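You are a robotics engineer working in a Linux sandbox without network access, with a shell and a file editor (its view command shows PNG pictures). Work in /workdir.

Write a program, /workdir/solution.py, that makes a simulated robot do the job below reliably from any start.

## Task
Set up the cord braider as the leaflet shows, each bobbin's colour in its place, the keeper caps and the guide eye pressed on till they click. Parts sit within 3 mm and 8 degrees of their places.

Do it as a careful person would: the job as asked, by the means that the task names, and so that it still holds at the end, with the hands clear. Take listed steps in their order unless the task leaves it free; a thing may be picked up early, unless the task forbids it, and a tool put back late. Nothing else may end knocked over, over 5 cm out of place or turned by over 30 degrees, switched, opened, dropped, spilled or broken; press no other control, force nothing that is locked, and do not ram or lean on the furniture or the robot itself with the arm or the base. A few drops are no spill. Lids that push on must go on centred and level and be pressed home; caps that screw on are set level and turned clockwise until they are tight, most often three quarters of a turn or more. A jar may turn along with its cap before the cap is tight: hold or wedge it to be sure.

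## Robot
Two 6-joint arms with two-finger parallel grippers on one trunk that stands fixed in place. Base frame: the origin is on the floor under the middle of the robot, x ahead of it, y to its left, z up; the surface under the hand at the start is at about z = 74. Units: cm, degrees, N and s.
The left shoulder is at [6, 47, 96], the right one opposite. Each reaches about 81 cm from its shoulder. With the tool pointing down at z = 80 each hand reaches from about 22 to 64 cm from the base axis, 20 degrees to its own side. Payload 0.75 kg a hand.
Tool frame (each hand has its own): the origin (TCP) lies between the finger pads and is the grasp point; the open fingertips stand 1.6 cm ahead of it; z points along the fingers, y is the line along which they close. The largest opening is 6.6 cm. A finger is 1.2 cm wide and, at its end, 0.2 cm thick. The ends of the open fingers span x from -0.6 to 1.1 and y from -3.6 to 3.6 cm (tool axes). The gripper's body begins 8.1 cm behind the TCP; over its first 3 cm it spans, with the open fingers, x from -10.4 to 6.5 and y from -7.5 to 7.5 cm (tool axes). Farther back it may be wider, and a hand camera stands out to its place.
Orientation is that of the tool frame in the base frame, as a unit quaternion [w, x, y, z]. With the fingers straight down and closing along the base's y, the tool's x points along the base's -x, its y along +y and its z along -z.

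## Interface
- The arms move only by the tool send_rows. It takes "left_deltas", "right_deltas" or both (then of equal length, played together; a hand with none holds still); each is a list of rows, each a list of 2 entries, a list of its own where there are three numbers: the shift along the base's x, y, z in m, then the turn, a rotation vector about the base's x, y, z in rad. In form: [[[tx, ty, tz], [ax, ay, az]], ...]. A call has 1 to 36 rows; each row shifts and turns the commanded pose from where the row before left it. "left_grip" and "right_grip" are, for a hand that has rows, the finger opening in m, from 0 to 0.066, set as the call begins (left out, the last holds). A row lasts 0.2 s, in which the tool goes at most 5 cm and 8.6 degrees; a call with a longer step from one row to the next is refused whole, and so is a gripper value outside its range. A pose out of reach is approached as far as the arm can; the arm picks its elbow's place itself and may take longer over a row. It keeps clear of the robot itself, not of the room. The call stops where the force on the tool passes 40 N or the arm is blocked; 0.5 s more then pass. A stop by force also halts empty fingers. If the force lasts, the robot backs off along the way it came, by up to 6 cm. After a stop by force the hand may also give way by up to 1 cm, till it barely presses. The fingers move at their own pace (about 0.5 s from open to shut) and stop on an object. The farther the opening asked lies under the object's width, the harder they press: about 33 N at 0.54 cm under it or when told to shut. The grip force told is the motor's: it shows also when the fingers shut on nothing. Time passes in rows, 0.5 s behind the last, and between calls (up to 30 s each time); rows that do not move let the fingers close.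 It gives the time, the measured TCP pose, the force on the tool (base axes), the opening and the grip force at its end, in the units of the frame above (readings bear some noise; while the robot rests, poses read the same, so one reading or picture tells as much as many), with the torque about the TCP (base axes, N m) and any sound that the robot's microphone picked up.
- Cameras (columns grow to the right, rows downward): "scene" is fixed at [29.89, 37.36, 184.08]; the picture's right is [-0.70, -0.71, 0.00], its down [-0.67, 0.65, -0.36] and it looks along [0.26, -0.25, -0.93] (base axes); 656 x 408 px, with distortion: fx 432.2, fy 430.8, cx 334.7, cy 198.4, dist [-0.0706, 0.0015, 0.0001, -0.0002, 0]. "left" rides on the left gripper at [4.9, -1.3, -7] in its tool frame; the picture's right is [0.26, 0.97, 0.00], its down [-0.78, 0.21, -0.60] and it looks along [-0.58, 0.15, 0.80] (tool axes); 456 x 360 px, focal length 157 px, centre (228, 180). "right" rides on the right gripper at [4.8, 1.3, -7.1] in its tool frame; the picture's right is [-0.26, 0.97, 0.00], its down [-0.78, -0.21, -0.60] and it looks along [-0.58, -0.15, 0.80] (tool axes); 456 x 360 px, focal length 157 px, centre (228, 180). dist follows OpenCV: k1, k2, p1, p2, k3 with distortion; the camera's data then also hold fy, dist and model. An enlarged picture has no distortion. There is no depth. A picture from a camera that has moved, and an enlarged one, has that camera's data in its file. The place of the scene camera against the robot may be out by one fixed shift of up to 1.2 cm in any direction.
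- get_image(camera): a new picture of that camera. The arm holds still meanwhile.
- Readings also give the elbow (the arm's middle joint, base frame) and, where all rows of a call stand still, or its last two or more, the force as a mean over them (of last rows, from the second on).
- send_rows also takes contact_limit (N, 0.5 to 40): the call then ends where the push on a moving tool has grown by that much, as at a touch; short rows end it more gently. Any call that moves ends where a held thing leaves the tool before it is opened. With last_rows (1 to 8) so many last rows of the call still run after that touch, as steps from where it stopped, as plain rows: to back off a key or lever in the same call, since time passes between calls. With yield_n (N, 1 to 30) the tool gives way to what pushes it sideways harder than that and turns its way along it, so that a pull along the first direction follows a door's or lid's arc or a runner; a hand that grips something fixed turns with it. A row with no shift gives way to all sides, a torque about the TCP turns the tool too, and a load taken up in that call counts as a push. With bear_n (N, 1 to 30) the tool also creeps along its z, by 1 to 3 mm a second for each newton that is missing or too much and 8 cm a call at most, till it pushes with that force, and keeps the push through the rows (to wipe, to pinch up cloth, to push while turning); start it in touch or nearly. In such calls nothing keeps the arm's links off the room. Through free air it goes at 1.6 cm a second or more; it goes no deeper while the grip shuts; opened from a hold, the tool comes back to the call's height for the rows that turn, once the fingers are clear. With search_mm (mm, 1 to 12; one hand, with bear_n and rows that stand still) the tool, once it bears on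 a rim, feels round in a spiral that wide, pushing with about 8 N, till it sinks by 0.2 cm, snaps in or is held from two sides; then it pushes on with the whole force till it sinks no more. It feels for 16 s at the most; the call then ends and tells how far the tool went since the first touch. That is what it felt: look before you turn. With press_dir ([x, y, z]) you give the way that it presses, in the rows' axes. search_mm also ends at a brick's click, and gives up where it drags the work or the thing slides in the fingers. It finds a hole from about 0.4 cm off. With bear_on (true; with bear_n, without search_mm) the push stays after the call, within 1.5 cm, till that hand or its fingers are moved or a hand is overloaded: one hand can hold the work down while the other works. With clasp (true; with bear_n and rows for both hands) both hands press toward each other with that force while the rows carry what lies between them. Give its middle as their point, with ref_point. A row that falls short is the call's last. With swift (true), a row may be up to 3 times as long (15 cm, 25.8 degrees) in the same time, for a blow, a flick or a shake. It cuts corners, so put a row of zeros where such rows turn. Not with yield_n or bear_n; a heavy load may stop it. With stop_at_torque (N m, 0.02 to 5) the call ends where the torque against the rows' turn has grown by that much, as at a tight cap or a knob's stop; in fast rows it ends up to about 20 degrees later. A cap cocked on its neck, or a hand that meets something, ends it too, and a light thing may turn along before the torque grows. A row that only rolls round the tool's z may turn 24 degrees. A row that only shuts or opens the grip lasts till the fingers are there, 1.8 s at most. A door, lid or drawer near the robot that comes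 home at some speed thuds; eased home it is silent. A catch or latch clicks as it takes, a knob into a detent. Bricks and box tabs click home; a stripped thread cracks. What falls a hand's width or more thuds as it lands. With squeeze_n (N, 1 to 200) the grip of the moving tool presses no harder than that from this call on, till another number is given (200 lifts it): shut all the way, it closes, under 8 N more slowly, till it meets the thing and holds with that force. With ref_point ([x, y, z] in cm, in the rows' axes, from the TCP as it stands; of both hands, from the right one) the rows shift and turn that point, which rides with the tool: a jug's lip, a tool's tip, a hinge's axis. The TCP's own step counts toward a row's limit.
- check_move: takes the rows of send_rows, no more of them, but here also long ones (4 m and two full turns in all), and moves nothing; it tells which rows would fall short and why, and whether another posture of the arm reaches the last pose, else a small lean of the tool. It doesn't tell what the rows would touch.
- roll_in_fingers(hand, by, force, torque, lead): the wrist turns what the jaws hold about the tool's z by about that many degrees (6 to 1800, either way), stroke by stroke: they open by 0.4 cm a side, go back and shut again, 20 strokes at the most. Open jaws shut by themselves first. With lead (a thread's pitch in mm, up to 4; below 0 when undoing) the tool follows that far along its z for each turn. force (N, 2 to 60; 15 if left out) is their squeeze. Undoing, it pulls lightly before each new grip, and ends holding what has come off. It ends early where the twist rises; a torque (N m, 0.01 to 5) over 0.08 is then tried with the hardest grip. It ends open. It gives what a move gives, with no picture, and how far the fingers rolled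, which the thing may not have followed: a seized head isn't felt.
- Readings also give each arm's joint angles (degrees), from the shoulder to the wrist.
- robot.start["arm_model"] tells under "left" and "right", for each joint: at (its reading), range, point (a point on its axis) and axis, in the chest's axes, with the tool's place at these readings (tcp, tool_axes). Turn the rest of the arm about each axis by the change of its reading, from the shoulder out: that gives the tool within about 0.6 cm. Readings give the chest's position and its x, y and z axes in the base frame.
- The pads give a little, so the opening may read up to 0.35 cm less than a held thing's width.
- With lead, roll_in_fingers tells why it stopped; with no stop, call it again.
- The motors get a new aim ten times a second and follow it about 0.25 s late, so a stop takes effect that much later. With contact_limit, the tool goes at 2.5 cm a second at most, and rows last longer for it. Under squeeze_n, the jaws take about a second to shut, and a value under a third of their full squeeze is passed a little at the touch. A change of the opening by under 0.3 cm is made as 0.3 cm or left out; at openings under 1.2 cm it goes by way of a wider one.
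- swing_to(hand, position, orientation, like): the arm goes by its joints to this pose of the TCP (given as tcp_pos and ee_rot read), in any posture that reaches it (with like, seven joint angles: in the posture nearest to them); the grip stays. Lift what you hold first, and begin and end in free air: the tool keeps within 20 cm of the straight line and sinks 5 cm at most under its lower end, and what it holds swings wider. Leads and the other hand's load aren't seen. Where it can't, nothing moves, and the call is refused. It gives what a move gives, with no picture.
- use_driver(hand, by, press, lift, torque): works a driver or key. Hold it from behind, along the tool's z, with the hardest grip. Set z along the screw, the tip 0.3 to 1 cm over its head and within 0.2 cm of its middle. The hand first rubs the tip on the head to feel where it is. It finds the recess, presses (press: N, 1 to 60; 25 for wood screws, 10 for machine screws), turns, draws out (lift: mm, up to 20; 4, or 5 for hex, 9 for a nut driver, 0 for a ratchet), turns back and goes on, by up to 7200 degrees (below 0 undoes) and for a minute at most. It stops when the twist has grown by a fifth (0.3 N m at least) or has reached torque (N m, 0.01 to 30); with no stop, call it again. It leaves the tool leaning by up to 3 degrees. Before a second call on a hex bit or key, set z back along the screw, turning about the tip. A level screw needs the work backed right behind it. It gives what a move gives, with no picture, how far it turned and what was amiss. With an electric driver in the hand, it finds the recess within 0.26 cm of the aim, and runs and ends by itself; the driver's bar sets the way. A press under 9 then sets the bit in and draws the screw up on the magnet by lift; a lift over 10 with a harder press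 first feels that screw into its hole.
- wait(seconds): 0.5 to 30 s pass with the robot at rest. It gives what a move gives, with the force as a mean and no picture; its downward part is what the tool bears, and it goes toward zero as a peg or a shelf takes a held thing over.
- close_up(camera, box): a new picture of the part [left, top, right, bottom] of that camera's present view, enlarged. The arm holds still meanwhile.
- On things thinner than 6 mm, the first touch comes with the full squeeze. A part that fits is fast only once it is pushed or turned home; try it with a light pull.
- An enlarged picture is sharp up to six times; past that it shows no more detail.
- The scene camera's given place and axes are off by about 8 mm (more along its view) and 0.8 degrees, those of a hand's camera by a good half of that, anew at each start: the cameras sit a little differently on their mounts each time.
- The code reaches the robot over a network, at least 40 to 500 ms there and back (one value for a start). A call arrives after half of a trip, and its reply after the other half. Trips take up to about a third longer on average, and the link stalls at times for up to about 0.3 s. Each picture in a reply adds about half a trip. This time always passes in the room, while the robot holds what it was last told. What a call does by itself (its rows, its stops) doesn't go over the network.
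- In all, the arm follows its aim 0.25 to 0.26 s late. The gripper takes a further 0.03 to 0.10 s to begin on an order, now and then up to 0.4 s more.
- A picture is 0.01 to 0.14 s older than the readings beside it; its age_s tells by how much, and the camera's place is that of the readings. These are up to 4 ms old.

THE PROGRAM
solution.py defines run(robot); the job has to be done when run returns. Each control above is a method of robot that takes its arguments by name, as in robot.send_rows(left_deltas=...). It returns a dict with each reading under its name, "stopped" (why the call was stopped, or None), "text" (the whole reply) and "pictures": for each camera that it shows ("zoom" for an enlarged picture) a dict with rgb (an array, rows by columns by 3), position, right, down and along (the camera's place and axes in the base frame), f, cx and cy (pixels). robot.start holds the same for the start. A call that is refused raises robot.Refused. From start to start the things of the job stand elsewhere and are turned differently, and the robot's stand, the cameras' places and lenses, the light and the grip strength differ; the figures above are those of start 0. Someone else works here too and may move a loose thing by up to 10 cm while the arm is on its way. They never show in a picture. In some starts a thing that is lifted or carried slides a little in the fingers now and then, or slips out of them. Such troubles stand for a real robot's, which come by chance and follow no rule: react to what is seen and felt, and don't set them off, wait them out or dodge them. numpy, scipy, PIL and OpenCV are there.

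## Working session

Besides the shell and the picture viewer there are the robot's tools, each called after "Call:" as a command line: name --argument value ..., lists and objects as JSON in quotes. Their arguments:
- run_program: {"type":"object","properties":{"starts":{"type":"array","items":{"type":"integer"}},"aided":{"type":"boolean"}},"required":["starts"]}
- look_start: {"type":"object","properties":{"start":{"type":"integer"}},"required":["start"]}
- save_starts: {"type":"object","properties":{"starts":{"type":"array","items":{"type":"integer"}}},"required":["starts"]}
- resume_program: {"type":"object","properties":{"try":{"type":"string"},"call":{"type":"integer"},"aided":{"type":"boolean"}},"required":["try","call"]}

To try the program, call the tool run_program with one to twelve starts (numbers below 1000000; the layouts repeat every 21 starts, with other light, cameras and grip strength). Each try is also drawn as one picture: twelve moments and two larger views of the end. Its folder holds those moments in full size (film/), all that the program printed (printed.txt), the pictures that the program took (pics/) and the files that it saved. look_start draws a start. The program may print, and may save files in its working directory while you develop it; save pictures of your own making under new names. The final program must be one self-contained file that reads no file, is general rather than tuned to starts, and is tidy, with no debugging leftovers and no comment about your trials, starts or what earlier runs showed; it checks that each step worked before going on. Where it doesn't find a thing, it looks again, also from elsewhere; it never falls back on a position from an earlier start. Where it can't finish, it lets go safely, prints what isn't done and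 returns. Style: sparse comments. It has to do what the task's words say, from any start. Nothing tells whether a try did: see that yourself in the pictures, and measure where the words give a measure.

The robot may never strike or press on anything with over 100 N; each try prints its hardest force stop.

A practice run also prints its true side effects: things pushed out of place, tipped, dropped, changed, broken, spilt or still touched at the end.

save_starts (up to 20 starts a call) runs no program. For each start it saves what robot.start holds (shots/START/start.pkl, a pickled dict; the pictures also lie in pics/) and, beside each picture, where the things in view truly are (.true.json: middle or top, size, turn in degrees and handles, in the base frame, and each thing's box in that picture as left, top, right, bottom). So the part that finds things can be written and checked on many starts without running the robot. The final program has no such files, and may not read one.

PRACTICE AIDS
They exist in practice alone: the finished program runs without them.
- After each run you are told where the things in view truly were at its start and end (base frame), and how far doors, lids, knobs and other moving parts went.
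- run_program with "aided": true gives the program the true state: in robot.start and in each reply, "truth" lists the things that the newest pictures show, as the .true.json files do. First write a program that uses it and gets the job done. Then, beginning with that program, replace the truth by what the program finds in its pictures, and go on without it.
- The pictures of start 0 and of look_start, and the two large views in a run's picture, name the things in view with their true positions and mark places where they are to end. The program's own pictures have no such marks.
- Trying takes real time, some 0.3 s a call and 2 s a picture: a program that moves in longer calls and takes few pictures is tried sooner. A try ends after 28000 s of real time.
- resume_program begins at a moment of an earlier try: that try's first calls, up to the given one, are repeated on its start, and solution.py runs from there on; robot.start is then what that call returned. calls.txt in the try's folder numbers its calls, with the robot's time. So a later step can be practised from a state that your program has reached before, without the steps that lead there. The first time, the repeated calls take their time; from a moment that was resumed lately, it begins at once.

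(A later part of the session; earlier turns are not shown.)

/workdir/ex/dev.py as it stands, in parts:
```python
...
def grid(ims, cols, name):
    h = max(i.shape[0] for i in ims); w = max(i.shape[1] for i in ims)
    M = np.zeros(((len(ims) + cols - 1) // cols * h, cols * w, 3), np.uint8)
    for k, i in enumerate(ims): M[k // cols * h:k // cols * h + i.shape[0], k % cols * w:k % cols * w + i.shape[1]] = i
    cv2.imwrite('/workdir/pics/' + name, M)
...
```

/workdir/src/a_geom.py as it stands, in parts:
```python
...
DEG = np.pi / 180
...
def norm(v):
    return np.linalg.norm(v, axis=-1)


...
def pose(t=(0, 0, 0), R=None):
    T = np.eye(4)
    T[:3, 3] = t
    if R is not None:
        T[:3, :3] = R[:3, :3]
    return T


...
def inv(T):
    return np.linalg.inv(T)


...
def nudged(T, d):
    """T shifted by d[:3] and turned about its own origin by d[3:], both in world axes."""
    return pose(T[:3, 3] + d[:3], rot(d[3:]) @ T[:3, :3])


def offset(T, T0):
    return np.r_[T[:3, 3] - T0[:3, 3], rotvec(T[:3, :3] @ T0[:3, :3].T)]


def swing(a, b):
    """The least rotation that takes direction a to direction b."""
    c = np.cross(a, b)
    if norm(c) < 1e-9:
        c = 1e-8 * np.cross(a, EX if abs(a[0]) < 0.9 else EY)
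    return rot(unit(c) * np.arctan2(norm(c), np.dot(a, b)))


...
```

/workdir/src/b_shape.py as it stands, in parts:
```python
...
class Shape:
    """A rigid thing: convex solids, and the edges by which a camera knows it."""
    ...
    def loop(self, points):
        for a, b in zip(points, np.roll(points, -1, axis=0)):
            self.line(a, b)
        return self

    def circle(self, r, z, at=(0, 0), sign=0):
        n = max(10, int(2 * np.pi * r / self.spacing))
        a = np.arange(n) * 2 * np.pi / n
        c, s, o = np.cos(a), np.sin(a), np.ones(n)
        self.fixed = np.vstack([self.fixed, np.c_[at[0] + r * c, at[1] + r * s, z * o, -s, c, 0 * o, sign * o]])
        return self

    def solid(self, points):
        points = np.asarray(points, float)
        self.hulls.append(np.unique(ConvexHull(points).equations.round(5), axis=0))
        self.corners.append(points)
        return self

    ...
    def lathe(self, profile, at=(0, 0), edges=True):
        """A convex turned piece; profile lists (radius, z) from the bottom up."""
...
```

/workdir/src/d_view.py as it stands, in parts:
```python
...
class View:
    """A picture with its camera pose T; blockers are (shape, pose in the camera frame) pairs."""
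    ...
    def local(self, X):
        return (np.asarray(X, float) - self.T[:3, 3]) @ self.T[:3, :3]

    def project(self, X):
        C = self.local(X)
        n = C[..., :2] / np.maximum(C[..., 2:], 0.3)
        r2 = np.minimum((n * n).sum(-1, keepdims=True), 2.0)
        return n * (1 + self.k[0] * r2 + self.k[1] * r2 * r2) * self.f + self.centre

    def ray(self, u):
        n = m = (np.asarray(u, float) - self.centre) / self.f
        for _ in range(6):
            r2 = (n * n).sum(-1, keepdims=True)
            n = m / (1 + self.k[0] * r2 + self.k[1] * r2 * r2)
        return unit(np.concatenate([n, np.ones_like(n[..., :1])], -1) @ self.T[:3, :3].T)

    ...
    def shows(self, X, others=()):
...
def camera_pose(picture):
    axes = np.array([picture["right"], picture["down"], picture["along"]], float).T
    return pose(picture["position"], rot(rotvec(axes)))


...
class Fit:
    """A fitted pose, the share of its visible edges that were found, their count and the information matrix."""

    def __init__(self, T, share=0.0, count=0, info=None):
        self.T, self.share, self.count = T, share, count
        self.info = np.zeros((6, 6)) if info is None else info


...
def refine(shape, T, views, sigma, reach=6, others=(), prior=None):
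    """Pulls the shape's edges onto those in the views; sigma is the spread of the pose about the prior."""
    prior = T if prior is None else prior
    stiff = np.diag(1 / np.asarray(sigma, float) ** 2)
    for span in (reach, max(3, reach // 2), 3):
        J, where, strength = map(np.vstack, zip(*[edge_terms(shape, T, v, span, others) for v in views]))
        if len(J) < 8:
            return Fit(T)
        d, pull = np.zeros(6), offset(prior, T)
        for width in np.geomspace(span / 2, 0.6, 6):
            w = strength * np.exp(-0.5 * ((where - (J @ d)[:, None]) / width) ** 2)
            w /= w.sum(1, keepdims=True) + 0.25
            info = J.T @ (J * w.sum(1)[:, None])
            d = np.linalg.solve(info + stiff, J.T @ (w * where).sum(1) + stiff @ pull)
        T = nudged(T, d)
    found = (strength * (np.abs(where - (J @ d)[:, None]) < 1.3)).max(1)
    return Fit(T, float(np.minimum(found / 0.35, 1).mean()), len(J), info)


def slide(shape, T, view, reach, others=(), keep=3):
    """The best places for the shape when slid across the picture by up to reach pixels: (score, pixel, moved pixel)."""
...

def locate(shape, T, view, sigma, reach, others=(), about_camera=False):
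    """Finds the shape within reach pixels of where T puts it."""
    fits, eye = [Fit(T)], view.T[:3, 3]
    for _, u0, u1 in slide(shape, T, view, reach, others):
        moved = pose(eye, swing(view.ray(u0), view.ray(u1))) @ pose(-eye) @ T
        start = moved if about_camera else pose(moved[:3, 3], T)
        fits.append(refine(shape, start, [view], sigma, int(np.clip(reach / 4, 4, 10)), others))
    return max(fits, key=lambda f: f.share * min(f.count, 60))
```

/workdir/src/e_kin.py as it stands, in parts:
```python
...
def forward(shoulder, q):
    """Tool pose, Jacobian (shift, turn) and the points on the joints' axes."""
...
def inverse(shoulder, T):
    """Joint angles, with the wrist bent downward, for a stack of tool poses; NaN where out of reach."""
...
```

View /workdir/pics/a.png

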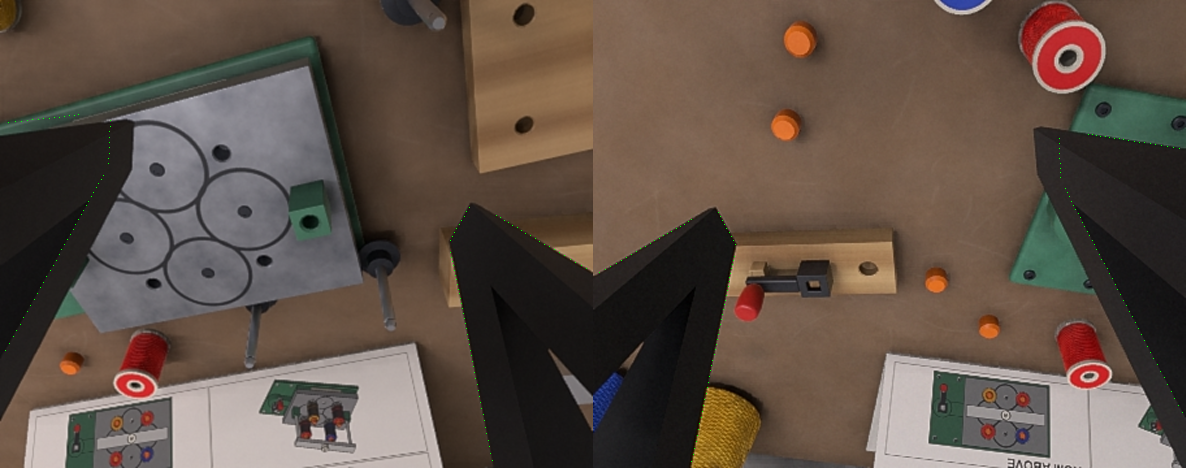

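```bash
cd /workdir && cat > src/c_parts.py <<'EOF'
# ---------------------------------------------------------------- the kit and the hand

TABLE, DECK = 74.0, 78.4
HOLES = np.array([(4.4, 4.4), (4.4, -4.4), (-4.4, 4.4), (-4.4, -4.4)])
OPEN = 6.6


def base_shape():
    s = Shape(0.3).box((-8.2, -11, -1.8), (8.2, 11, 0))
    for at in ((4.4, 0), (-4.4, 0), (0, 4.4), (0, -4.4)):
        s.circle(2.97, 0, at, 1).circle(3.32, 0, at, -1).circle(0.435, 0.02, at, -1)
    for at in HOLES:
        s.circle(0.51, 0, at)
    for y in (9, -9):
        s.box((-1.09, y - 1.09, 0), (1.09, y + 1.09, 3.13)).circle(0.5, 3.13, (0, y))
    s.box((-0.49, -16.89, -0.5), (0.49, -15.91, 1.55))
    s.box((-8.8, -19.2, -4.4), (8.8, 11.2, -3.4), False).box((-7.6, -10.4, -3.4), (7.6, 10.4, -1.8), False)
    s.lathe([(2.3, -3.4), (2.3, -1.0)], (0, -16.4), False).lathe([(1.1, -1.0), (1.1, -0.5)], (0, -16.4), False)
    return s.box((-1.5, -15, -3.4), (1.5, -10, -2.0), False)


def carrier_shape():
    s = Shape(0.12).lathe([(0.3, 0), (0.45, 0.2), (0.45, 1.6)]).lathe([(1.7, 1.6), (1.7, 1.9)])
    return s.lathe([(1.0, 1.9), (1.0, 3.2)]).lathe([(0.4, 3.2), (0.4, 9.2), (0.28, 9.5)])


def bobbin_shape():
    s = Shape(0.15).lathe([(1.9, 0), (1.9, 0.3)]).lathe([(1.76, 0.3), (1.76, 4.9)], edges=False)
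    s.cones.append(((0, 0), 1.76, 0.3, 1.76, 4.9))
    s.lathe([(1.9, 4.9), (1.9, 5.2)])
    for r, z in itertools.product((1.67, 0.76), (0, 5.2)):
        s.circle(r, z)
    return s


def arch_shape():
    s = Shape(0.25).box((-10.2, -1.4, 12.7), (10.2, 1.4, 13.7)).circle(0.8, 13.7)
    for x in (9, -9):
        s.lathe([(0.3, 0), (0.45, 0.2), (0.45, 12.7)], (x, 0))
    return s


def crank_shape():
    s = Shape(0.12).box((-1.2, -1.2, 0), (1.2, 1.2, 2.0)).box((1.2, -0.65, 1.3), (5.6, 0.65, 2.0))
    s.loop([(0.55, 0.55, 2), (0.55, -0.55, 2), (-0.55, -0.55, 2), (-0.55, 0.55, 2)])
    knob = [(0.55, 2.0), (0.96, 2.93), (0.93, 4.8), (0.78, 5.0)]
    s.cones += [((4.85, 0), *p, *q) for p, q in zip(knob, knob[1:])]
    return s.lathe(knob, (4.85, 0), False).circle(0.85, 4.95, (4.85, 0))


BASE = base_shape()
CAP = Shape(0.08).lathe([(0.95, 0), (0.95, 1.17), (0.71, 1.49)])
EYE = Shape(0.08).lathe([(0.55, 0), (0.66, 0.2), (0.66, 0.8)]).lathe([(1.18, 0.8), (1.18, 1.68), (1.12, 1.8)])
EYE.circle(0.485, 1.8)

# Finger points are (x, distance outward from the pad, z) in the tool's axes.
FINGER_TIP = np.array([(0.8, 0, 1.6), (-0.12, 0, 1.6), (0.8, 0.29, 1.6), (-0.12, 0.29, 1.6), (-2.8, 0.78, -5.7),
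                       (-2.7, 3.0, -5.7), (1.85, 2.5, -3.4), (1.8, 0.55, -3.6), (2.1, 0.8, -5.8)])
FINGER_ROOT = np.array([(1.8, 0.6, -3.6), (1.85, 2.5, -3.4), (2.2, 3.3, -4.1), (1.9, 4.6, -5.1), (2.2, 0.8, -5.8),
                        (2.1, 4.8, -5.9), (-2.8, 0.8, -5.7), (-2.8, 4.2, -5.7), (-2.8, 0.8, -8.2), (2.2, 0.8, -8.2),
                        (2.1, 4.2, -8.2), (-2.8, 4.2, -8.2)])
HAND_BLOCKS = [((-3.6, -7.0, -10.8), (2.2, 7.0, -8.1)), ((2.2, -2.2, -10.5), (6.5, 2.2, -6.6)),
               ((-10.4, -2.3, -14.5), (-3.6, 2.3, -9.5)), ((-4.2, -3.8, -22), (3.6, 3.8, -10.8))]


def fingers(gap):
    s = Shape(0.1)
    for side in (1, -1):
        def place(p):
            return (np.asarray(p, float) + [0, gap / 2, 0]) * [1, side, 1]
        s.solid(place(FINGER_TIP)).solid(place(FINGER_ROOT))
        s.line(place((0.8, 0, 1.6)), place((-0.12, 0, 1.6))).line(place((-0.18, 0.02, 1.43)), place((-2.2, 0.6, -4)))
        s.line(place((0.85, 0.39, 1.37)), place((1.75, 2.29, -3)))
    return s


def skin_points(corners, spacing):
    """Points on the surface of the convex hull of the corners, about spacing apart."""
    corners = np.asarray(corners, float)
    points = [corners]
    for face in corners[ConvexHull(corners).simplices]:
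        n = int(np.ceil(norm(face - face[[1, 2, 0]]).max() / spacing * 2))
        points.append(np.array([(i, j, n - i - j) for i in range(n + 1) for j in range(n + 1 - i)]) @ face / n)
    points = np.vstack(points)
    return points[np.sort(np.unique(np.floor(points / spacing), axis=0, return_index=True)[1])]


FINGER_POINTS = np.vstack([FINGER_TIP[:4], skin_points(FINGER_TIP, 1.0), skin_points(FINGER_ROOT, 1.6)])
BODY_POINTS = np.vstack([skin_points(list(itertools.product(*zip(*b))), 1.8 if b[1][2] > -10 else 3.0)
                         for b in HAND_BLOCKS])


def hand_points(gap):
    one = FINGER_POINTS + [0, gap / 2, 0]
    return np.vstack([one, one * [1, -1, 1], BODY_POINTS])


EOF
python3 - <<'EOF'
import re
p='/workdir/src/d_view.py'; s=open(p).read()
s=s.replace('''    """A fitted pose, the share of its visible edges that were found, their count and the information matrix."""

    def __init__(self, T, share=0.0, count=0, info=None):
        self.T, self.share, self.count = T, share, count
        self.info = np.zeros((6, 6)) if info is None else info
''','''    """A fitted pose, the share of its visible edges that were found, their count, and how firmly they hold it."""

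    def __init__(self, T, share=0.0, count=0, info=np.zeros((6, 6)), pull=np.zeros(6)):
        self.T, self.share, self.count, self.info, self.pull = T, share, count, info, pull
''')
s=s.replace('''    stiff = np.diag(1 / np.asarray(sigma, float) ** 2)
''','''    stiff = np.linalg.inv(sigma) if np.ndim(sigma) == 2 else np.diag(1 / np.square(sigma))
''')
s=s.replace("sigma is the spread of the pose about the prior.","sigma is the spread, or covariance, about the prior.")
s=s.replace("len(J), info)","len(J), info, stiff @ offset(T, prior))")
s=s.replace('''def locate(shape, T, view, sigma, reach, others=(), about_camera=False):
    """Finds the shape within reach pixels of where T puts it."""
    fits, eye = [Fit(T)], view.T[:3, 3]
    for _, u0, u1 in slide(shape, T, view, reach, others):
        moved = pose(eye, swing(view.ray(u0), view.ray(u1))) @ pose(-eye) @ T
        start = moved if about_camera else pose(moved[:3, 3], T)
        fits.append(refine(shape, start, [view], sigma, int(np.clip(reach / 4, 4, 10)), others))
    return max(fits, key=lambda f: f.share * min(f.count, 60))
''','''def locate(shape, guesses, view, sigma, reach, others=(), about_camera=False, tries=3):
    """Finds the shape within reach pixels of where one of the guessed poses puts it."""
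    guesses, eye = np.reshape(guesses, (-1, 4, 4)), view.T[:3, 3]
    found = [(*s, T) for T in guesses for s in slide(shape, T, view, reach, others)]
    fits = [Fit(guesses[0])]
    for _, u0, u1, T in sorted(found, key=lambda s: -s[0])[:tries]:
        moved = pose(eye, swing(view.ray(u0), view.ray(u1))) @ pose(-eye) @ T
        start = moved if about_camera else pose(moved[:3, 3], T)
        fits.append(refine(shape, start, [view], sigma, int(np.clip(reach / 4, 4, 10)), others))
    return max(fits, key=lambda f: f.share * min(f.count, 60))
''')
open(p,'w').write(s)
EOF
cat > src/f_arm.py <<'EOF'
# ---------------------------------------------------------------- arm control

DEAD_BAND = np.array([0.35, 0.9, -0.6, 0.3, 0.3, 0.3]) * DEG
JOINT_LOW = np.array([-120, -60, 33, -150, 14, -165]) * DEG
JOINT_HIGH = np.array([120, 66, 158, 150, 118, 165]) * DEG
# Calibration state: shoulder shift, joint offsets, camera mount, and joint errors that fade with travel.
SHOULDER, ZERO, MOUNT, LOCAL = slice(0, 3), slice(3, 9), slice(9, 15), slice(15, 21)
LOCAL_SPREAD = np.array([0.12, 0.2, 0.25, 0.3, 0.4, 0.3]) * DEG
CALIBRATION_SPREAD = np.r_[[0.9] * 3, np.array([1.5, 2, 2.5, 3, 3.5, 3]) * DEG, [0.4] * 3, [0.4 * DEG] * 3, LOCAL_SPREAD]
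FIT_FLOOR = np.diag(np.r_[[0.015] * 3, [0.05 * DEG] * 3] ** 2)


class Trouble(Exception):
    """A step did not go as planned."""


class Lost(Trouble):
    """The held part left the fingers."""


def lever(r):
    """Takes a small motion about one point to the same motion about a point r away."""
    A = np.eye(6)
    A[:3, 3:] = np.cross(np.eye(3), r).T
    return A


class Arm:
    """One arm. Joint angles are as read; poses are true ones, by a calibration learnt from its camera."""

    def __init__(self, robot, name):
        self.robot, self.name = robot, name
        self.side = 1 if name == "left" else -1
        model = robot.start["arm_model"][name]
        self.shoulder = np.add(robot.start["chest position"], model["point"][1])
        self.x, self.P = np.zeros(21), np.diag(CALIBRATION_SPREAD ** 2)
        self.q = None
        self.read(robot.start)
        self.aim = self.q.copy()
        picture = robot.start["pictures"][name]
        self.given_mount = inv(forward(self.shoulder, self.q)[0]) @ camera_pose(picture)
        self.lens = View(picture)
        self.held, self.hold, self.clicks = None, None, 0

    def read(self, reply):
        name = self.name
        q = np.radians(reply[name + "_joint angles"])[[0, 1, 3, 4, 5, 6]] * np.array([1, 0, 0, 1, 0, 1]).choose(
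            [1, -self.side])
        w, *xyz = reply[name + "_ee_rot"]
        T, J, _ = forward(self.shoulder, q)
        weight = 1 / np.r_[[0.01] * 3, [0.001] * 3]
        miss = offset(pose(reply[name + "_tcp_pos"], Rotation.from_quat([*xyz, w]).as_matrix()), T)
        A = J * weight[:, None]
        q = q + np.linalg.solve(A.T @ A + np.eye(6) / 0.0006 ** 2, A.T @ (miss * weight))
        if self.q is not None:
            fade = np.ones(21)
            fade[LOCAL] = np.exp(-norm(q - self.q) / 1.2 - 0.01)
            self.x *= fade
            self.P = self.P * np.outer(fade, fade) + np.diag((1 - fade ** 2) * CALIBRATION_SPREAD ** 2)
        self.q, self.gap = q, reply[name + "_finger_gap"]
        self.force = np.array(reply.get(name + "_mean force", reply[name + "_contact_force"]))

    def chain(self, q=None):
        return forward(self.shoulder + self.x[SHOULDER], (self.q if q is None else q) + self.x[ZERO] + self.x[LOCAL])

    def tool(self, q=None):
        return self.chain(q)[0]

    def mount(self):
        return nudged(self.given_mount, self.x[MOUNT])

    def camera(self):
        return self.tool() @ self.mount()

    def joints(self, T):
        return inverse(self.shoulder + self.x[SHOULDER], T) - self.x[ZERO] - self.x[LOCAL]

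    def reaches(self, T, spare=0.0):
        q = self.joints(T)
        return np.all((q >= JOINT_LOW + spare) & (q <= JOINT_HIGH - spare), axis=-1)

    def sensitivity(self, point):
        """How the calibration moves a point that rides with the camera."""
        T, J, _ = self.chain()
        H = np.zeros((6, 21))
        H[:3, SHOULDER] = np.eye(3)
        H[:, ZERO] = H[:, LOCAL] = lever(point - T[:3, 3]) @ J
        H[:, MOUNT] = lever(point - self.camera()[:3, 3]) @ np.kron(np.eye(2), T[:3, :3])
        return H

    def learn(self, H, fit, expected, floor=FIT_FLOOR):
        """Kalman update from a thing seen at fit.T that is known to be at expected; H moves its seen pose."""
        soften = np.linalg.inv(np.eye(6) + fit.info @ floor)
        info, drive = soften @ fit.info, soften @ (fit.info @ offset(expected, fit.T) - fit.pull)
        gain = self.P @ H.T @ np.linalg.inv(np.eye(6) + info @ H @ self.P @ H.T)
        self.x = self.x + gain @ drive
        self.P = self.P - gain @ info @ H @ self.P

    def send(self, path, gap=None, **options):
        """Runs one row for each set of joint angles in path."""
        for first in range(0, len(path), 36):
            part = path[first:first + 36]
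            poses = [forward(self.shoulder, q)[0] for q in [self.aim, *part]]
            steps = [offset(b, a) for a, b in zip(poses, poses[1:])]
            call = {self.name + "_deltas": [[(d[:3] / 100).tolist(), d[3:].round(9).tolist()] for d in steps]}
            if gap is not None:
                call[self.name + "_grip"] = float(np.clip(gap, 0, OPEN)) / 100
            reply = self.robot.send_rows(**call, **options)
            self.read(reply)
            self.aim = np.array(part[-1])
            self.clicks += len(re.findall("click", reply["text"]))
            if reply["stopped"] or "out of reach" in reply["text"]:
                self.aim = self.q.copy()
                raise Trouble(reply["stopped"] or "the %s hand fell short" % self.name)

    def ramp(self, goal, speed=4.0, start=None):
        start = self.aim if start is None else start
        a, b = (forward(self.shoulder, q)[0] for q in (start, goal))
        n = max(norm(offset(b, a)[:3]) / speed, np.abs(goal - start).max() / (1.6 * speed * DEG), 1)
        for n in range(int(np.ceil(n)), 400):
            path = [start + (goal - start) * k / n for k in range(n + 1)]
            poses = [forward(self.shoulder, q)[0] for q in path]
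            steps = np.array([offset(b, a) for a, b in zip(poses, poses[1:])])
            if norm(steps[:, :3]).max() < 1.15 * speed and norm(steps[:, 3:]).max() < 8 * DEG:
                break
        return path[1:]

    def line(self, T, speed=1.5):
        start = self.tool(self.aim)
        d = offset(T, start)
        n = int(np.ceil(max(norm(d[:3]) / speed, norm(d[3:]) / (3 * DEG), 1)))
        path = [self.joints(nudged(start, d * k / n)) for k in range(1, n + 1)]
        if not np.isfinite(path).all() or np.abs(np.diff([self.aim, *path], axis=0)).max() > 25 * DEG:
            raise Trouble("no straight way for the %s hand" % self.name)
        return path

    def settle(self, path, gap=None):
        """Runs the path, then works the joints' friction loose with a dying wiggle."""
        wiggle = [path[-1] + (-1) ** k * a * DEAD_BAND for k, a in enumerate(np.linspace(2.2, 0.3, 8))]
        self.send([*path, *wiggle, path[-1]], gap)
        self.aim = self.q.copy()

    def go(self, T, within=0.1, speed=1.5, gap=None, tries=4):
        """Goes straight to T and corrects till the readings are within that distance of it."""
        for _ in range(tries):
            self.settle(self.line(T, speed), gap)
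            miss = offset(T, self.tool())
            if norm(miss[:3] * [1, 1, 0.7]) < within and norm(miss[3:]) < 0.8 * DEG + 0.1 * within:
                break

    def grip(self, gap):
        self.send([self.aim] * 3, gap)

    def view(self, points=None, margin=0.0):
        """A picture from the hand's camera, enlarged on the given points."""
        self.lens.T = self.camera()
        if points is None:
            picture = self.robot.get_image(camera=self.name)["pictures"][self.name]
        else:
            picture = enlarge(self.robot, self.name, self.lens, points, margin)
        return View(picture, self.camera(), [(fingers(self.gap), inv(self.mount()))])


def enlarge(robot, name, lens, points, margin):
    points = np.reshape(points, (-1, 3))
    u = np.clip(lens.project(points), 0, lens.size)
    pad = margin * lens.f[0] / max(lens.local(points)[:, 2].min(), 3)
    scale = np.clip(((np.ptp(u, axis=0) + 2 * pad) / lens.size).max(), 1 / 6, 1)
    half = lens.size * scale / 2
    middle = np.clip((u.min(0) + u.max(0)) / 2, half, lens.size - half)
    box = np.round(np.r_[middle - half, middle + half]).astype(int).tolist()
    return robot.close_up(camera=name, box=box)["pictures"]["zoom"]


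EOF
cat > ex/chk1.py <<'EOF'
exec(open('/workdir/ex/dev.py').read())
print(len(FINGER_POINTS), len(BODY_POINTS))
def quat(q): return Rotation.from_quat([q[1], q[2], q[3], q[0]]).as_matrix()
L = [e for e in pickle.load(open('runs/007_start16/log.pkl', 'rb')) if e['kind'] == 'pic']
ims = []
for h in ('left', 'right'):
    E = [e for e in L if e['h'] == h and e['tag'].startswith('finger')]
    M = inv(E[1]['T']) @ camera_pose(E[1]['pic']); F = fingers(E[1]['gap']); F.hulls = []
    f = locate(F, [pose(0.15 * k * M[:3, 2]) for k in range(-7, 8)], View(E[1]['pic'], M), [.4, .4, .4, .007, .007, .007], 50)
    print(f.share, offset(f.T, np.eye(4))); M = inv(f.T) @ M
    for e in (E[0], E[4], E[6]):
        v = View(e['pic'], M, [(fingers(e['gap']), inv(M))])
        u = np.stack(np.meshgrid(np.arange(0, 456, 3), np.arange(0, 360, 3)), -1).reshape(-1, 2)
        ok = v.shows(M[:3, 3] + 20 * v.ray(u)); im = (255 * (v.rgb[..., ::-1] / 255) ** .6).astype(np.uint8)
        im[u[~ok, 1], u[~ok, 0]] = (0, 255, 0); ims.append(im)
grid(ims, 3, 'a.png')
EOF
python3 ex/chk1.py
```

```text
122 241
0.9594594836235046 [-0.178  0.081 -0.111  0.006  0.01  -0.001]
0.9939758777618408 [-0.335 -0.398  0.145 -0.002  0.005 -0.008]
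```

View /workdir/pics/a.png

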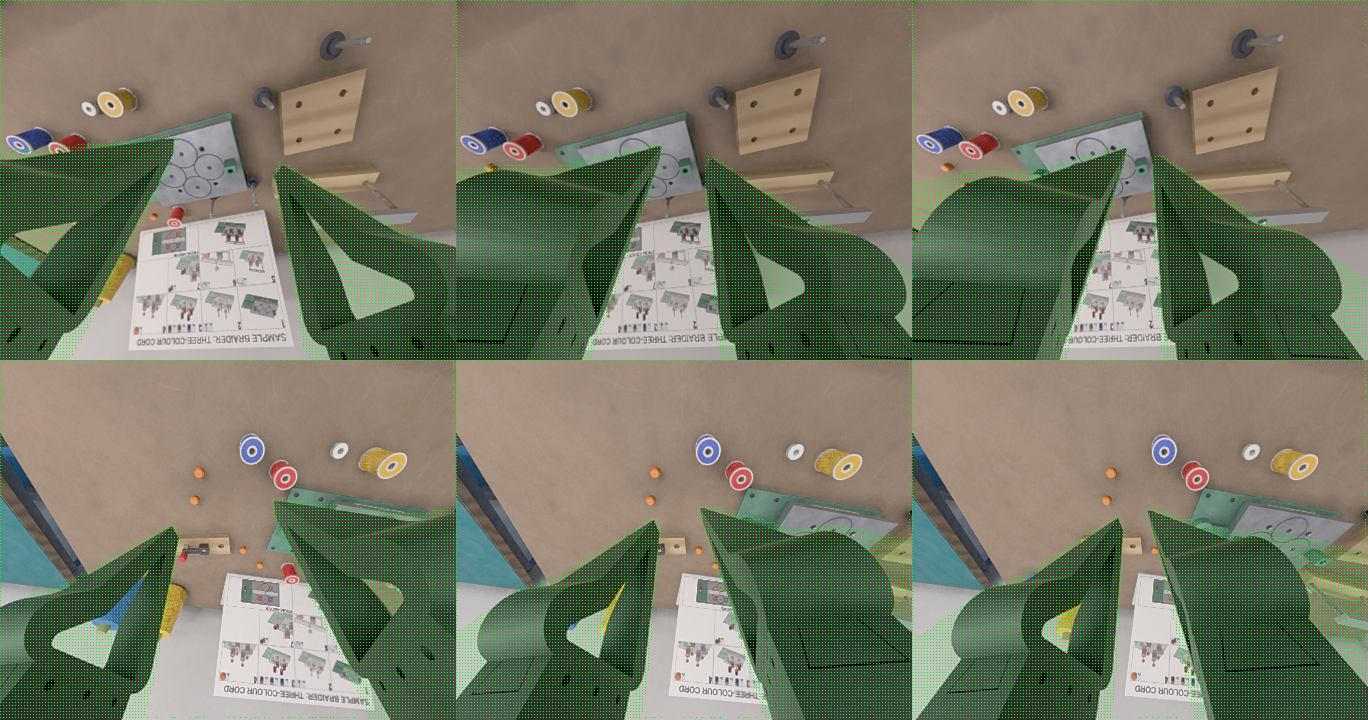

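```bash
cd /workdir; ls; wc -l src/*.py ex/*.py; ls runs
```

```text
ex
mont.py
pics
runs
shots
solution.py
src
start0
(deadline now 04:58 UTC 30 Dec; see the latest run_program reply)
Code lives in src/*.py (concatenated in name order -> solution.py); ex/dev.py = offline helpers (exec it; draw, grid, tune). 
Base model (origin deck top centre, x far, y left): rings at ±4.4 (r 2.97/3.32), holes (±4.4,±4.4), deck ±8.2 x ±11 x1.8 thick, sockets y=±9 (2.2 sq, top 3.13), shaft y=-16.4 (1.0 sq, top 1.55)
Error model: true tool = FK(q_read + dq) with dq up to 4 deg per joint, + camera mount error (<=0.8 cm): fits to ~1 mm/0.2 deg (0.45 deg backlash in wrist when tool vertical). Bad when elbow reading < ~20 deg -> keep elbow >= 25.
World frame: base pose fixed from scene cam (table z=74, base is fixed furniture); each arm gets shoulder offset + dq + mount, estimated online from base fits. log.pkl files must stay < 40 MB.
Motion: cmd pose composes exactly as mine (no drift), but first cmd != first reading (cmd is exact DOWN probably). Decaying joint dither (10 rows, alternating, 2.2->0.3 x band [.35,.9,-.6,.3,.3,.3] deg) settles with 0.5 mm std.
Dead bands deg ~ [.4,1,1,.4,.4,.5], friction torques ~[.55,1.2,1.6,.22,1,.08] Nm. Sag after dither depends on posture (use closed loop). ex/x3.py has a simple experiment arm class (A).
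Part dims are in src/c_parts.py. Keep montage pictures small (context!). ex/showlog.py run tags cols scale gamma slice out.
   80 src/a_geom.py
   91 src/b_shape.py
   97 src/c_parts.py
  150 src/d_view.py
   38 src/e_kin.py
  174 src/f_arm.py
   19 ex/an3.py
    5 ex/an3b.py
   21 ex/an3c.py
   55 ex/base0.py
   16 ex/chk1.py
   43 ex/dev.py
   20 ex/e1.py
   29 ex/e2.py
   49 ex/errmodel.py
   22 ex/errmodel2.py
   23 ex/fing.py
   27 ex/fing2.py
   23 ex/fitbase.py
   32 ex/fitparts.py
   30 ex/kin0.py
   12 ex/showlog.py
   59 ex/x3.py
   23 ex/x4.py
   52 ex/xlib.py
 1190 total
002_start0
003_start7
004_start28
004_start7
005_start3
005_start7
006_start28
006_start3
007_start16
```

```bash
cd /workdir; cat src/a_geom.py src/b_shape.py src/c_parts.py
```

```text
"""Sets up the cord braider. Lengths are in cm and angles in radians unless named otherwise."""
import itertools
import re

import cv2
import numpy as np
from scipy.spatial import ConvexHull
from scipy.spatial.transform import Rotation

DEG = np.pi / 180
EX, EY, EZ = np.eye(3)


# ---------------------------------------------------------------- geometry

def rot(v):
    return cv2.Rodrigues(np.asarray(v, float))[0]


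def rotvec(R):
    return Rotation.from_matrix(R[:3, :3]).as_rotvec()


def norm(v):
    return np.linalg.norm(v, axis=-1)


def unit(v):
    return v / np.maximum(norm(v), 1e-9)[..., None]


def wrap(a):
    return (a + np.pi) % (2 * np.pi) - np.pi


def pose(t=(0, 0, 0), R=None):
    T = np.eye(4)
    T[:3, 3] = t
    if R is not None:
        T[:3, :3] = R[:3, :3]
    return T


def turn(v):
    return pose(R=rot(v))


def inv(T):
    return np.linalg.inv(T)


def apply(T, X):
    return np.asarray(X, float) @ T[:3, :3].T + T[:3, 3]


def nudged(T, d):
    """T shifted by d[:3] and turned about its own origin by d[3:], both in world axes."""
    return pose(T[:3, 3] + d[:3], rot(d[3:]) @ T[:3, :3])


def offset(T, T0):
    return np.r_[T[:3, 3] - T0[:3, 3], rotvec(T[:3, :3] @ T0[:3, :3].T)]


def swing(a, b):
    """The least rotation that takes direction a to direction b."""
    c = np.cross(a, b)
    if norm(c) < 1e-9:
        c = 1e-8 * np.cross(a, EX if abs(a[0]) < 0.9 else EY)
    return rot(unit(c) * np.arctan2(norm(c), np.dot(a, b)))


def heading(v):
    return np.arctan2(v[1], v[0])


def tilt(T):
    return np.arccos(np.clip(T[2, 2], -1, 1))


# ---------------------------------------------------------------- shapes

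class Shape:
    """A rigid thing: convex solids, and the edges by which a camera knows it."""

    def __init__(self, spacing=0.2):
        self.spacing = spacing
        self.hulls, self.corners, self.cones, self.bodies = [], [], [], []
        self.fixed = np.zeros((0, 7))

    def line(self, a, b, sign=0):
        self.fixed = np.vstack([self.fixed, self._samples(a, b, sign)])
        return self

    def _samples(self, a, b, sign=0):
        a, b = np.asarray(a, float), np.asarray(b, float)
        n = max(1, int(norm(b - a) / self.spacing))
        s = (np.arange(n)[:, None] + 0.5) / n
        return np.c_[a + s * (b - a), np.tile(np.r_[unit(b - a), sign], (n, 1))]

    def loop(self, points):
        for a, b in zip(points, np.roll(points, -1, axis=0)):
            self.line(a, b)
        return self

    def circle(self, r, z, at=(0, 0), sign=0):
        n = max(10, int(2 * np.pi * r / self.spacing))
        a = np.arange(n) * 2 * np.pi / n
        c, s, o = np.cos(a), np.sin(a), np.ones(n)
        self.fixed = np.vstack([self.fixed, np.c_[at[0] + r * c, at[1] + r * s, z * o, -s, c, 0 * o, sign * o]])
        return self

    def solid(self, points):
        points = np.asarray(points, float)
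        self.hulls.append(np.unique(ConvexHull(points).equations.round(5), axis=0))
        self.corners.append(points)
        return self

    def box(self, lo, hi, edges=True):
        points = np.array(list(itertools.product(*zip(lo, hi))), float)
        if edges:
            for a, b in itertools.combinations(points, 2):
                if np.count_nonzero(a != b) == 1:
                    self.line(a, b)
        self.bodies.append((points.mean(0), np.ptp(points, axis=0) / 2, False))
        return self.solid(points)

    def lathe(self, profile, at=(0, 0), edges=True):
        """A convex turned piece; profile lists (radius, z) from the bottom up."""
        if edges:
            for r, z in profile:
                self.circle(r, z, at)
            self.cones += [(at, *p, *q) for p, q in zip(profile, profile[1:])]
        r, z = np.array(profile, float).T
        self.bodies.append((np.r_[at, (z[0] + z[-1]) / 2], np.r_[r.max(), r.max(), np.ptp(z) / 2], True))
        a = np.arange(20) * np.pi / 10
        return self.solid([(at[0] + r * np.cos(b), at[1] + r * np.sin(b), z) for r, z in profile for b in a])

    def hides(self, eye, X, skin=0.02):
        """Which of the points X lie behind this shape, shrunk by skin, as seen from eye."""
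        hidden = np.zeros(len(X), bool)
        for planes in self.hulls:
            start = X @ planes[:, :3].T + planes[:, 3] + skin
            slope = (eye - X) @ planes[:, :3].T
            s = -start / np.where(np.abs(slope) < 1e-9, 1e-9, slope)
            enter = np.where(slope < 0, s, 0).max(1, initial=0)
            hidden |= enter < np.where(slope >= 0, s, 1).min(1, initial=1)
        return hidden

    def edges(self, eye):
        """Rows of point, tangent and contrast sign for the edges that show from eye."""
        rows = [self.fixed]
        for at, r0, z0, r1, z1 in self.cones:
            d = eye[:2] - at
            c = (r0 + (r1 - r0) * (eye[2] - z0) / (z1 - z0)) / max(norm(d), 1e-6)
            if abs(c) < 1:
                for a in heading(d) + np.array([1, -1]) * np.arccos(c):
                    u = np.array([np.cos(a), np.sin(a)])
                    rows.append(self._samples(np.r_[at + r0 * u, z0], np.r_[at + r1 * u, z1]))
        rows = np.vstack(rows)
        return rows[~self.hides(eye, rows[:, :3])]

    def distance(self, X):
        best = np.full(X.shape[:-1], np.inf)
        for centre, half, round_ in self.bodies:
            d = np.abs(X - centre)
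            d = np.stack([norm(d[..., :2]), d[..., 2]], -1) - half[1:] if round_ else d - half
            best = np.minimum(best, norm(np.maximum(d, 0)) + np.minimum(d.max(-1), 0))
        return best


# ---------------------------------------------------------------- the kit and the hand

TABLE, DECK = 74.0, 78.4
HOLES = np.array([(4.4, 4.4), (4.4, -4.4), (-4.4, 4.4), (-4.4, -4.4)])
OPEN = 6.6


def base_shape():
    s = Shape(0.3).box((-8.2, -11, -1.8), (8.2, 11, 0))
    for at in ((4.4, 0), (-4.4, 0), (0, 4.4), (0, -4.4)):
        s.circle(2.97, 0, at, 1).circle(3.32, 0, at, -1).circle(0.435, 0.02, at, -1)
    for at in HOLES:
        s.circle(0.51, 0, at)
    for y in (9, -9):
        s.box((-1.09, y - 1.09, 0), (1.09, y + 1.09, 3.13)).circle(0.5, 3.13, (0, y))
    s.box((-0.49, -16.89, -0.5), (0.49, -15.91, 1.55))
    s.box((-8.8, -19.2, -4.4), (8.8, 11.2, -3.4), False).box((-7.6, -10.4, -3.4), (7.6, 10.4, -1.8), False)
    s.lathe([(2.3, -3.4), (2.3, -1.0)], (0, -16.4), False).lathe([(1.1, -1.0), (1.1, -0.5)], (0, -16.4), False)
    return s.box((-1.5, -15, -3.4), (1.5, -10, -2.0), False)


def carrier_shape():
    s = Shape(0.12).lathe([(0.3, 0), (0.45, 0.2), (0.45, 1.6)]).lathe([(1.7, 1.6), (1.7, 1.9)])
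    return s.lathe([(1.0, 1.9), (1.0, 3.2)]).lathe([(0.4, 3.2), (0.4, 9.2), (0.28, 9.5)])


def bobbin_shape():
    s = Shape(0.15).lathe([(1.9, 0), (1.9, 0.3)]).lathe([(1.76, 0.3), (1.76, 4.9)], edges=False)
    s.cones.append(((0, 0), 1.76, 0.3, 1.76, 4.9))
    s.lathe([(1.9, 4.9), (1.9, 5.2)])
    for r, z in itertools.product((1.67, 0.76), (0, 5.2)):
        s.circle(r, z)
    return s


def arch_shape():
    s = Shape(0.25).box((-10.2, -1.4, 12.7), (10.2, 1.4, 13.7)).circle(0.8, 13.7)
    for x in (9, -9):
        s.lathe([(0.3, 0), (0.45, 0.2), (0.45, 12.7)], (x, 0))
    return s


def crank_shape():
    s = Shape(0.12).box((-1.2, -1.2, 0), (1.2, 1.2, 2.0)).box((1.2, -0.65, 1.3), (5.6, 0.65, 2.0))
    s.loop([(0.55, 0.55, 2), (0.55, -0.55, 2), (-0.55, -0.55, 2), (-0.55, 0.55, 2)])
    knob = [(0.55, 2.0), (0.96, 2.93), (0.93, 4.8), (0.78, 5.0)]
    s.cones += [((4.85, 0), *p, *q) for p, q in zip(knob, knob[1:])]
    return s.lathe(knob, (4.85, 0), False).circle(0.85, 4.95, (4.85, 0))


BASE = base_shape()
CAP = Shape(0.08).lathe([(0.95, 0), (0.95, 1.17), (0.71, 1.49)])
EYE = Shape(0.08).lathe([(0.55, 0), (0.66, 0.2), (0.66, 0.8)]).lathe([(1.18, 0.8), (1.18, 1.68), (1.12, 1.8)])
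EYE.circle(0.485, 1.8)

# Finger points are (x, distance outward from the pad, z) in the tool's axes.
FINGER_TIP = np.array([(0.8, 0, 1.6), (-0.12, 0, 1.6), (0.8, 0.29, 1.6), (-0.12, 0.29, 1.6), (-2.8, 0.78, -5.7),
                       (-2.7, 3.0, -5.7), (1.85, 2.5, -3.4), (1.8, 0.55, -3.6), (2.1, 0.8, -5.8)])
FINGER_ROOT = np.array([(1.8, 0.6, -3.6), (1.85, 2.5, -3.4), (2.2, 3.3, -4.1), (1.9, 4.6, -5.1), (2.2, 0.8, -5.8),
                        (2.1, 4.8, -5.9), (-2.8, 0.8, -5.7), (-2.8, 4.2, -5.7), (-2.8, 0.8, -8.2), (2.2, 0.8, -8.2),
                        (2.1, 4.2, -8.2), (-2.8, 4.2, -8.2)])
HAND_BLOCKS = [((-3.6, -7.0, -10.8), (2.2, 7.0, -8.1)), ((2.2, -2.2, -10.5), (6.5, 2.2, -6.6)),
               ((-10.4, -2.3, -14.5), (-3.6, 2.3, -9.5)), ((-4.2, -3.8, -22), (3.6, 3.8, -10.8))]


def fingers(gap):
    s = Shape(0.1)
    for side in (1, -1):
        def place(p):
            return (np.asarray(p, float) + [0, gap / 2, 0]) * [1, side, 1]
        s.solid(place(FINGER_TIP)).solid(place(FINGER_ROOT))
        s.line(place((0.8, 0, 1.6)), place((-0.12, 0, 1.6))).line(place((-0.18, 0.02, 1.43)), place((-2.2, 0.6, -4)))
        s.line(place((0.85, 0.39, 1.37)), place((1.75, 2.29, -3)))
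    return s


def skin_points(corners, spacing):
    """Points on the surface of the convex hull of the corners, about spacing apart."""
    corners = np.asarray(corners, float)
    points = [corners]
    for face in corners[ConvexHull(corners).simplices]:
        n = int(np.ceil(norm(face - face[[1, 2, 0]]).max() / spacing * 2))
        points.append(np.array([(i, j, n - i - j) for i in range(n + 1) for j in range(n + 1 - i)]) @ face / n)
    points = np.vstack(points)
    return points[np.sort(np.unique(np.floor(points / spacing), axis=0, return_index=True)[1])]


FINGER_POINTS = np.vstack([FINGER_TIP[:4], skin_points(FINGER_TIP, 1.0), skin_points(FINGER_ROOT, 1.6)])
BODY_POINTS = np.vstack([skin_points(list(itertools.product(*zip(*b))), 1.8 if b[1][2] > -10 else 3.0)
                         for b in HAND_BLOCKS])


def hand_points(gap):
    one = FINGER_POINTS + [0, gap / 2, 0]
    return np.vstack([one, one * [1, -1, 1], BODY_POINTS])
```

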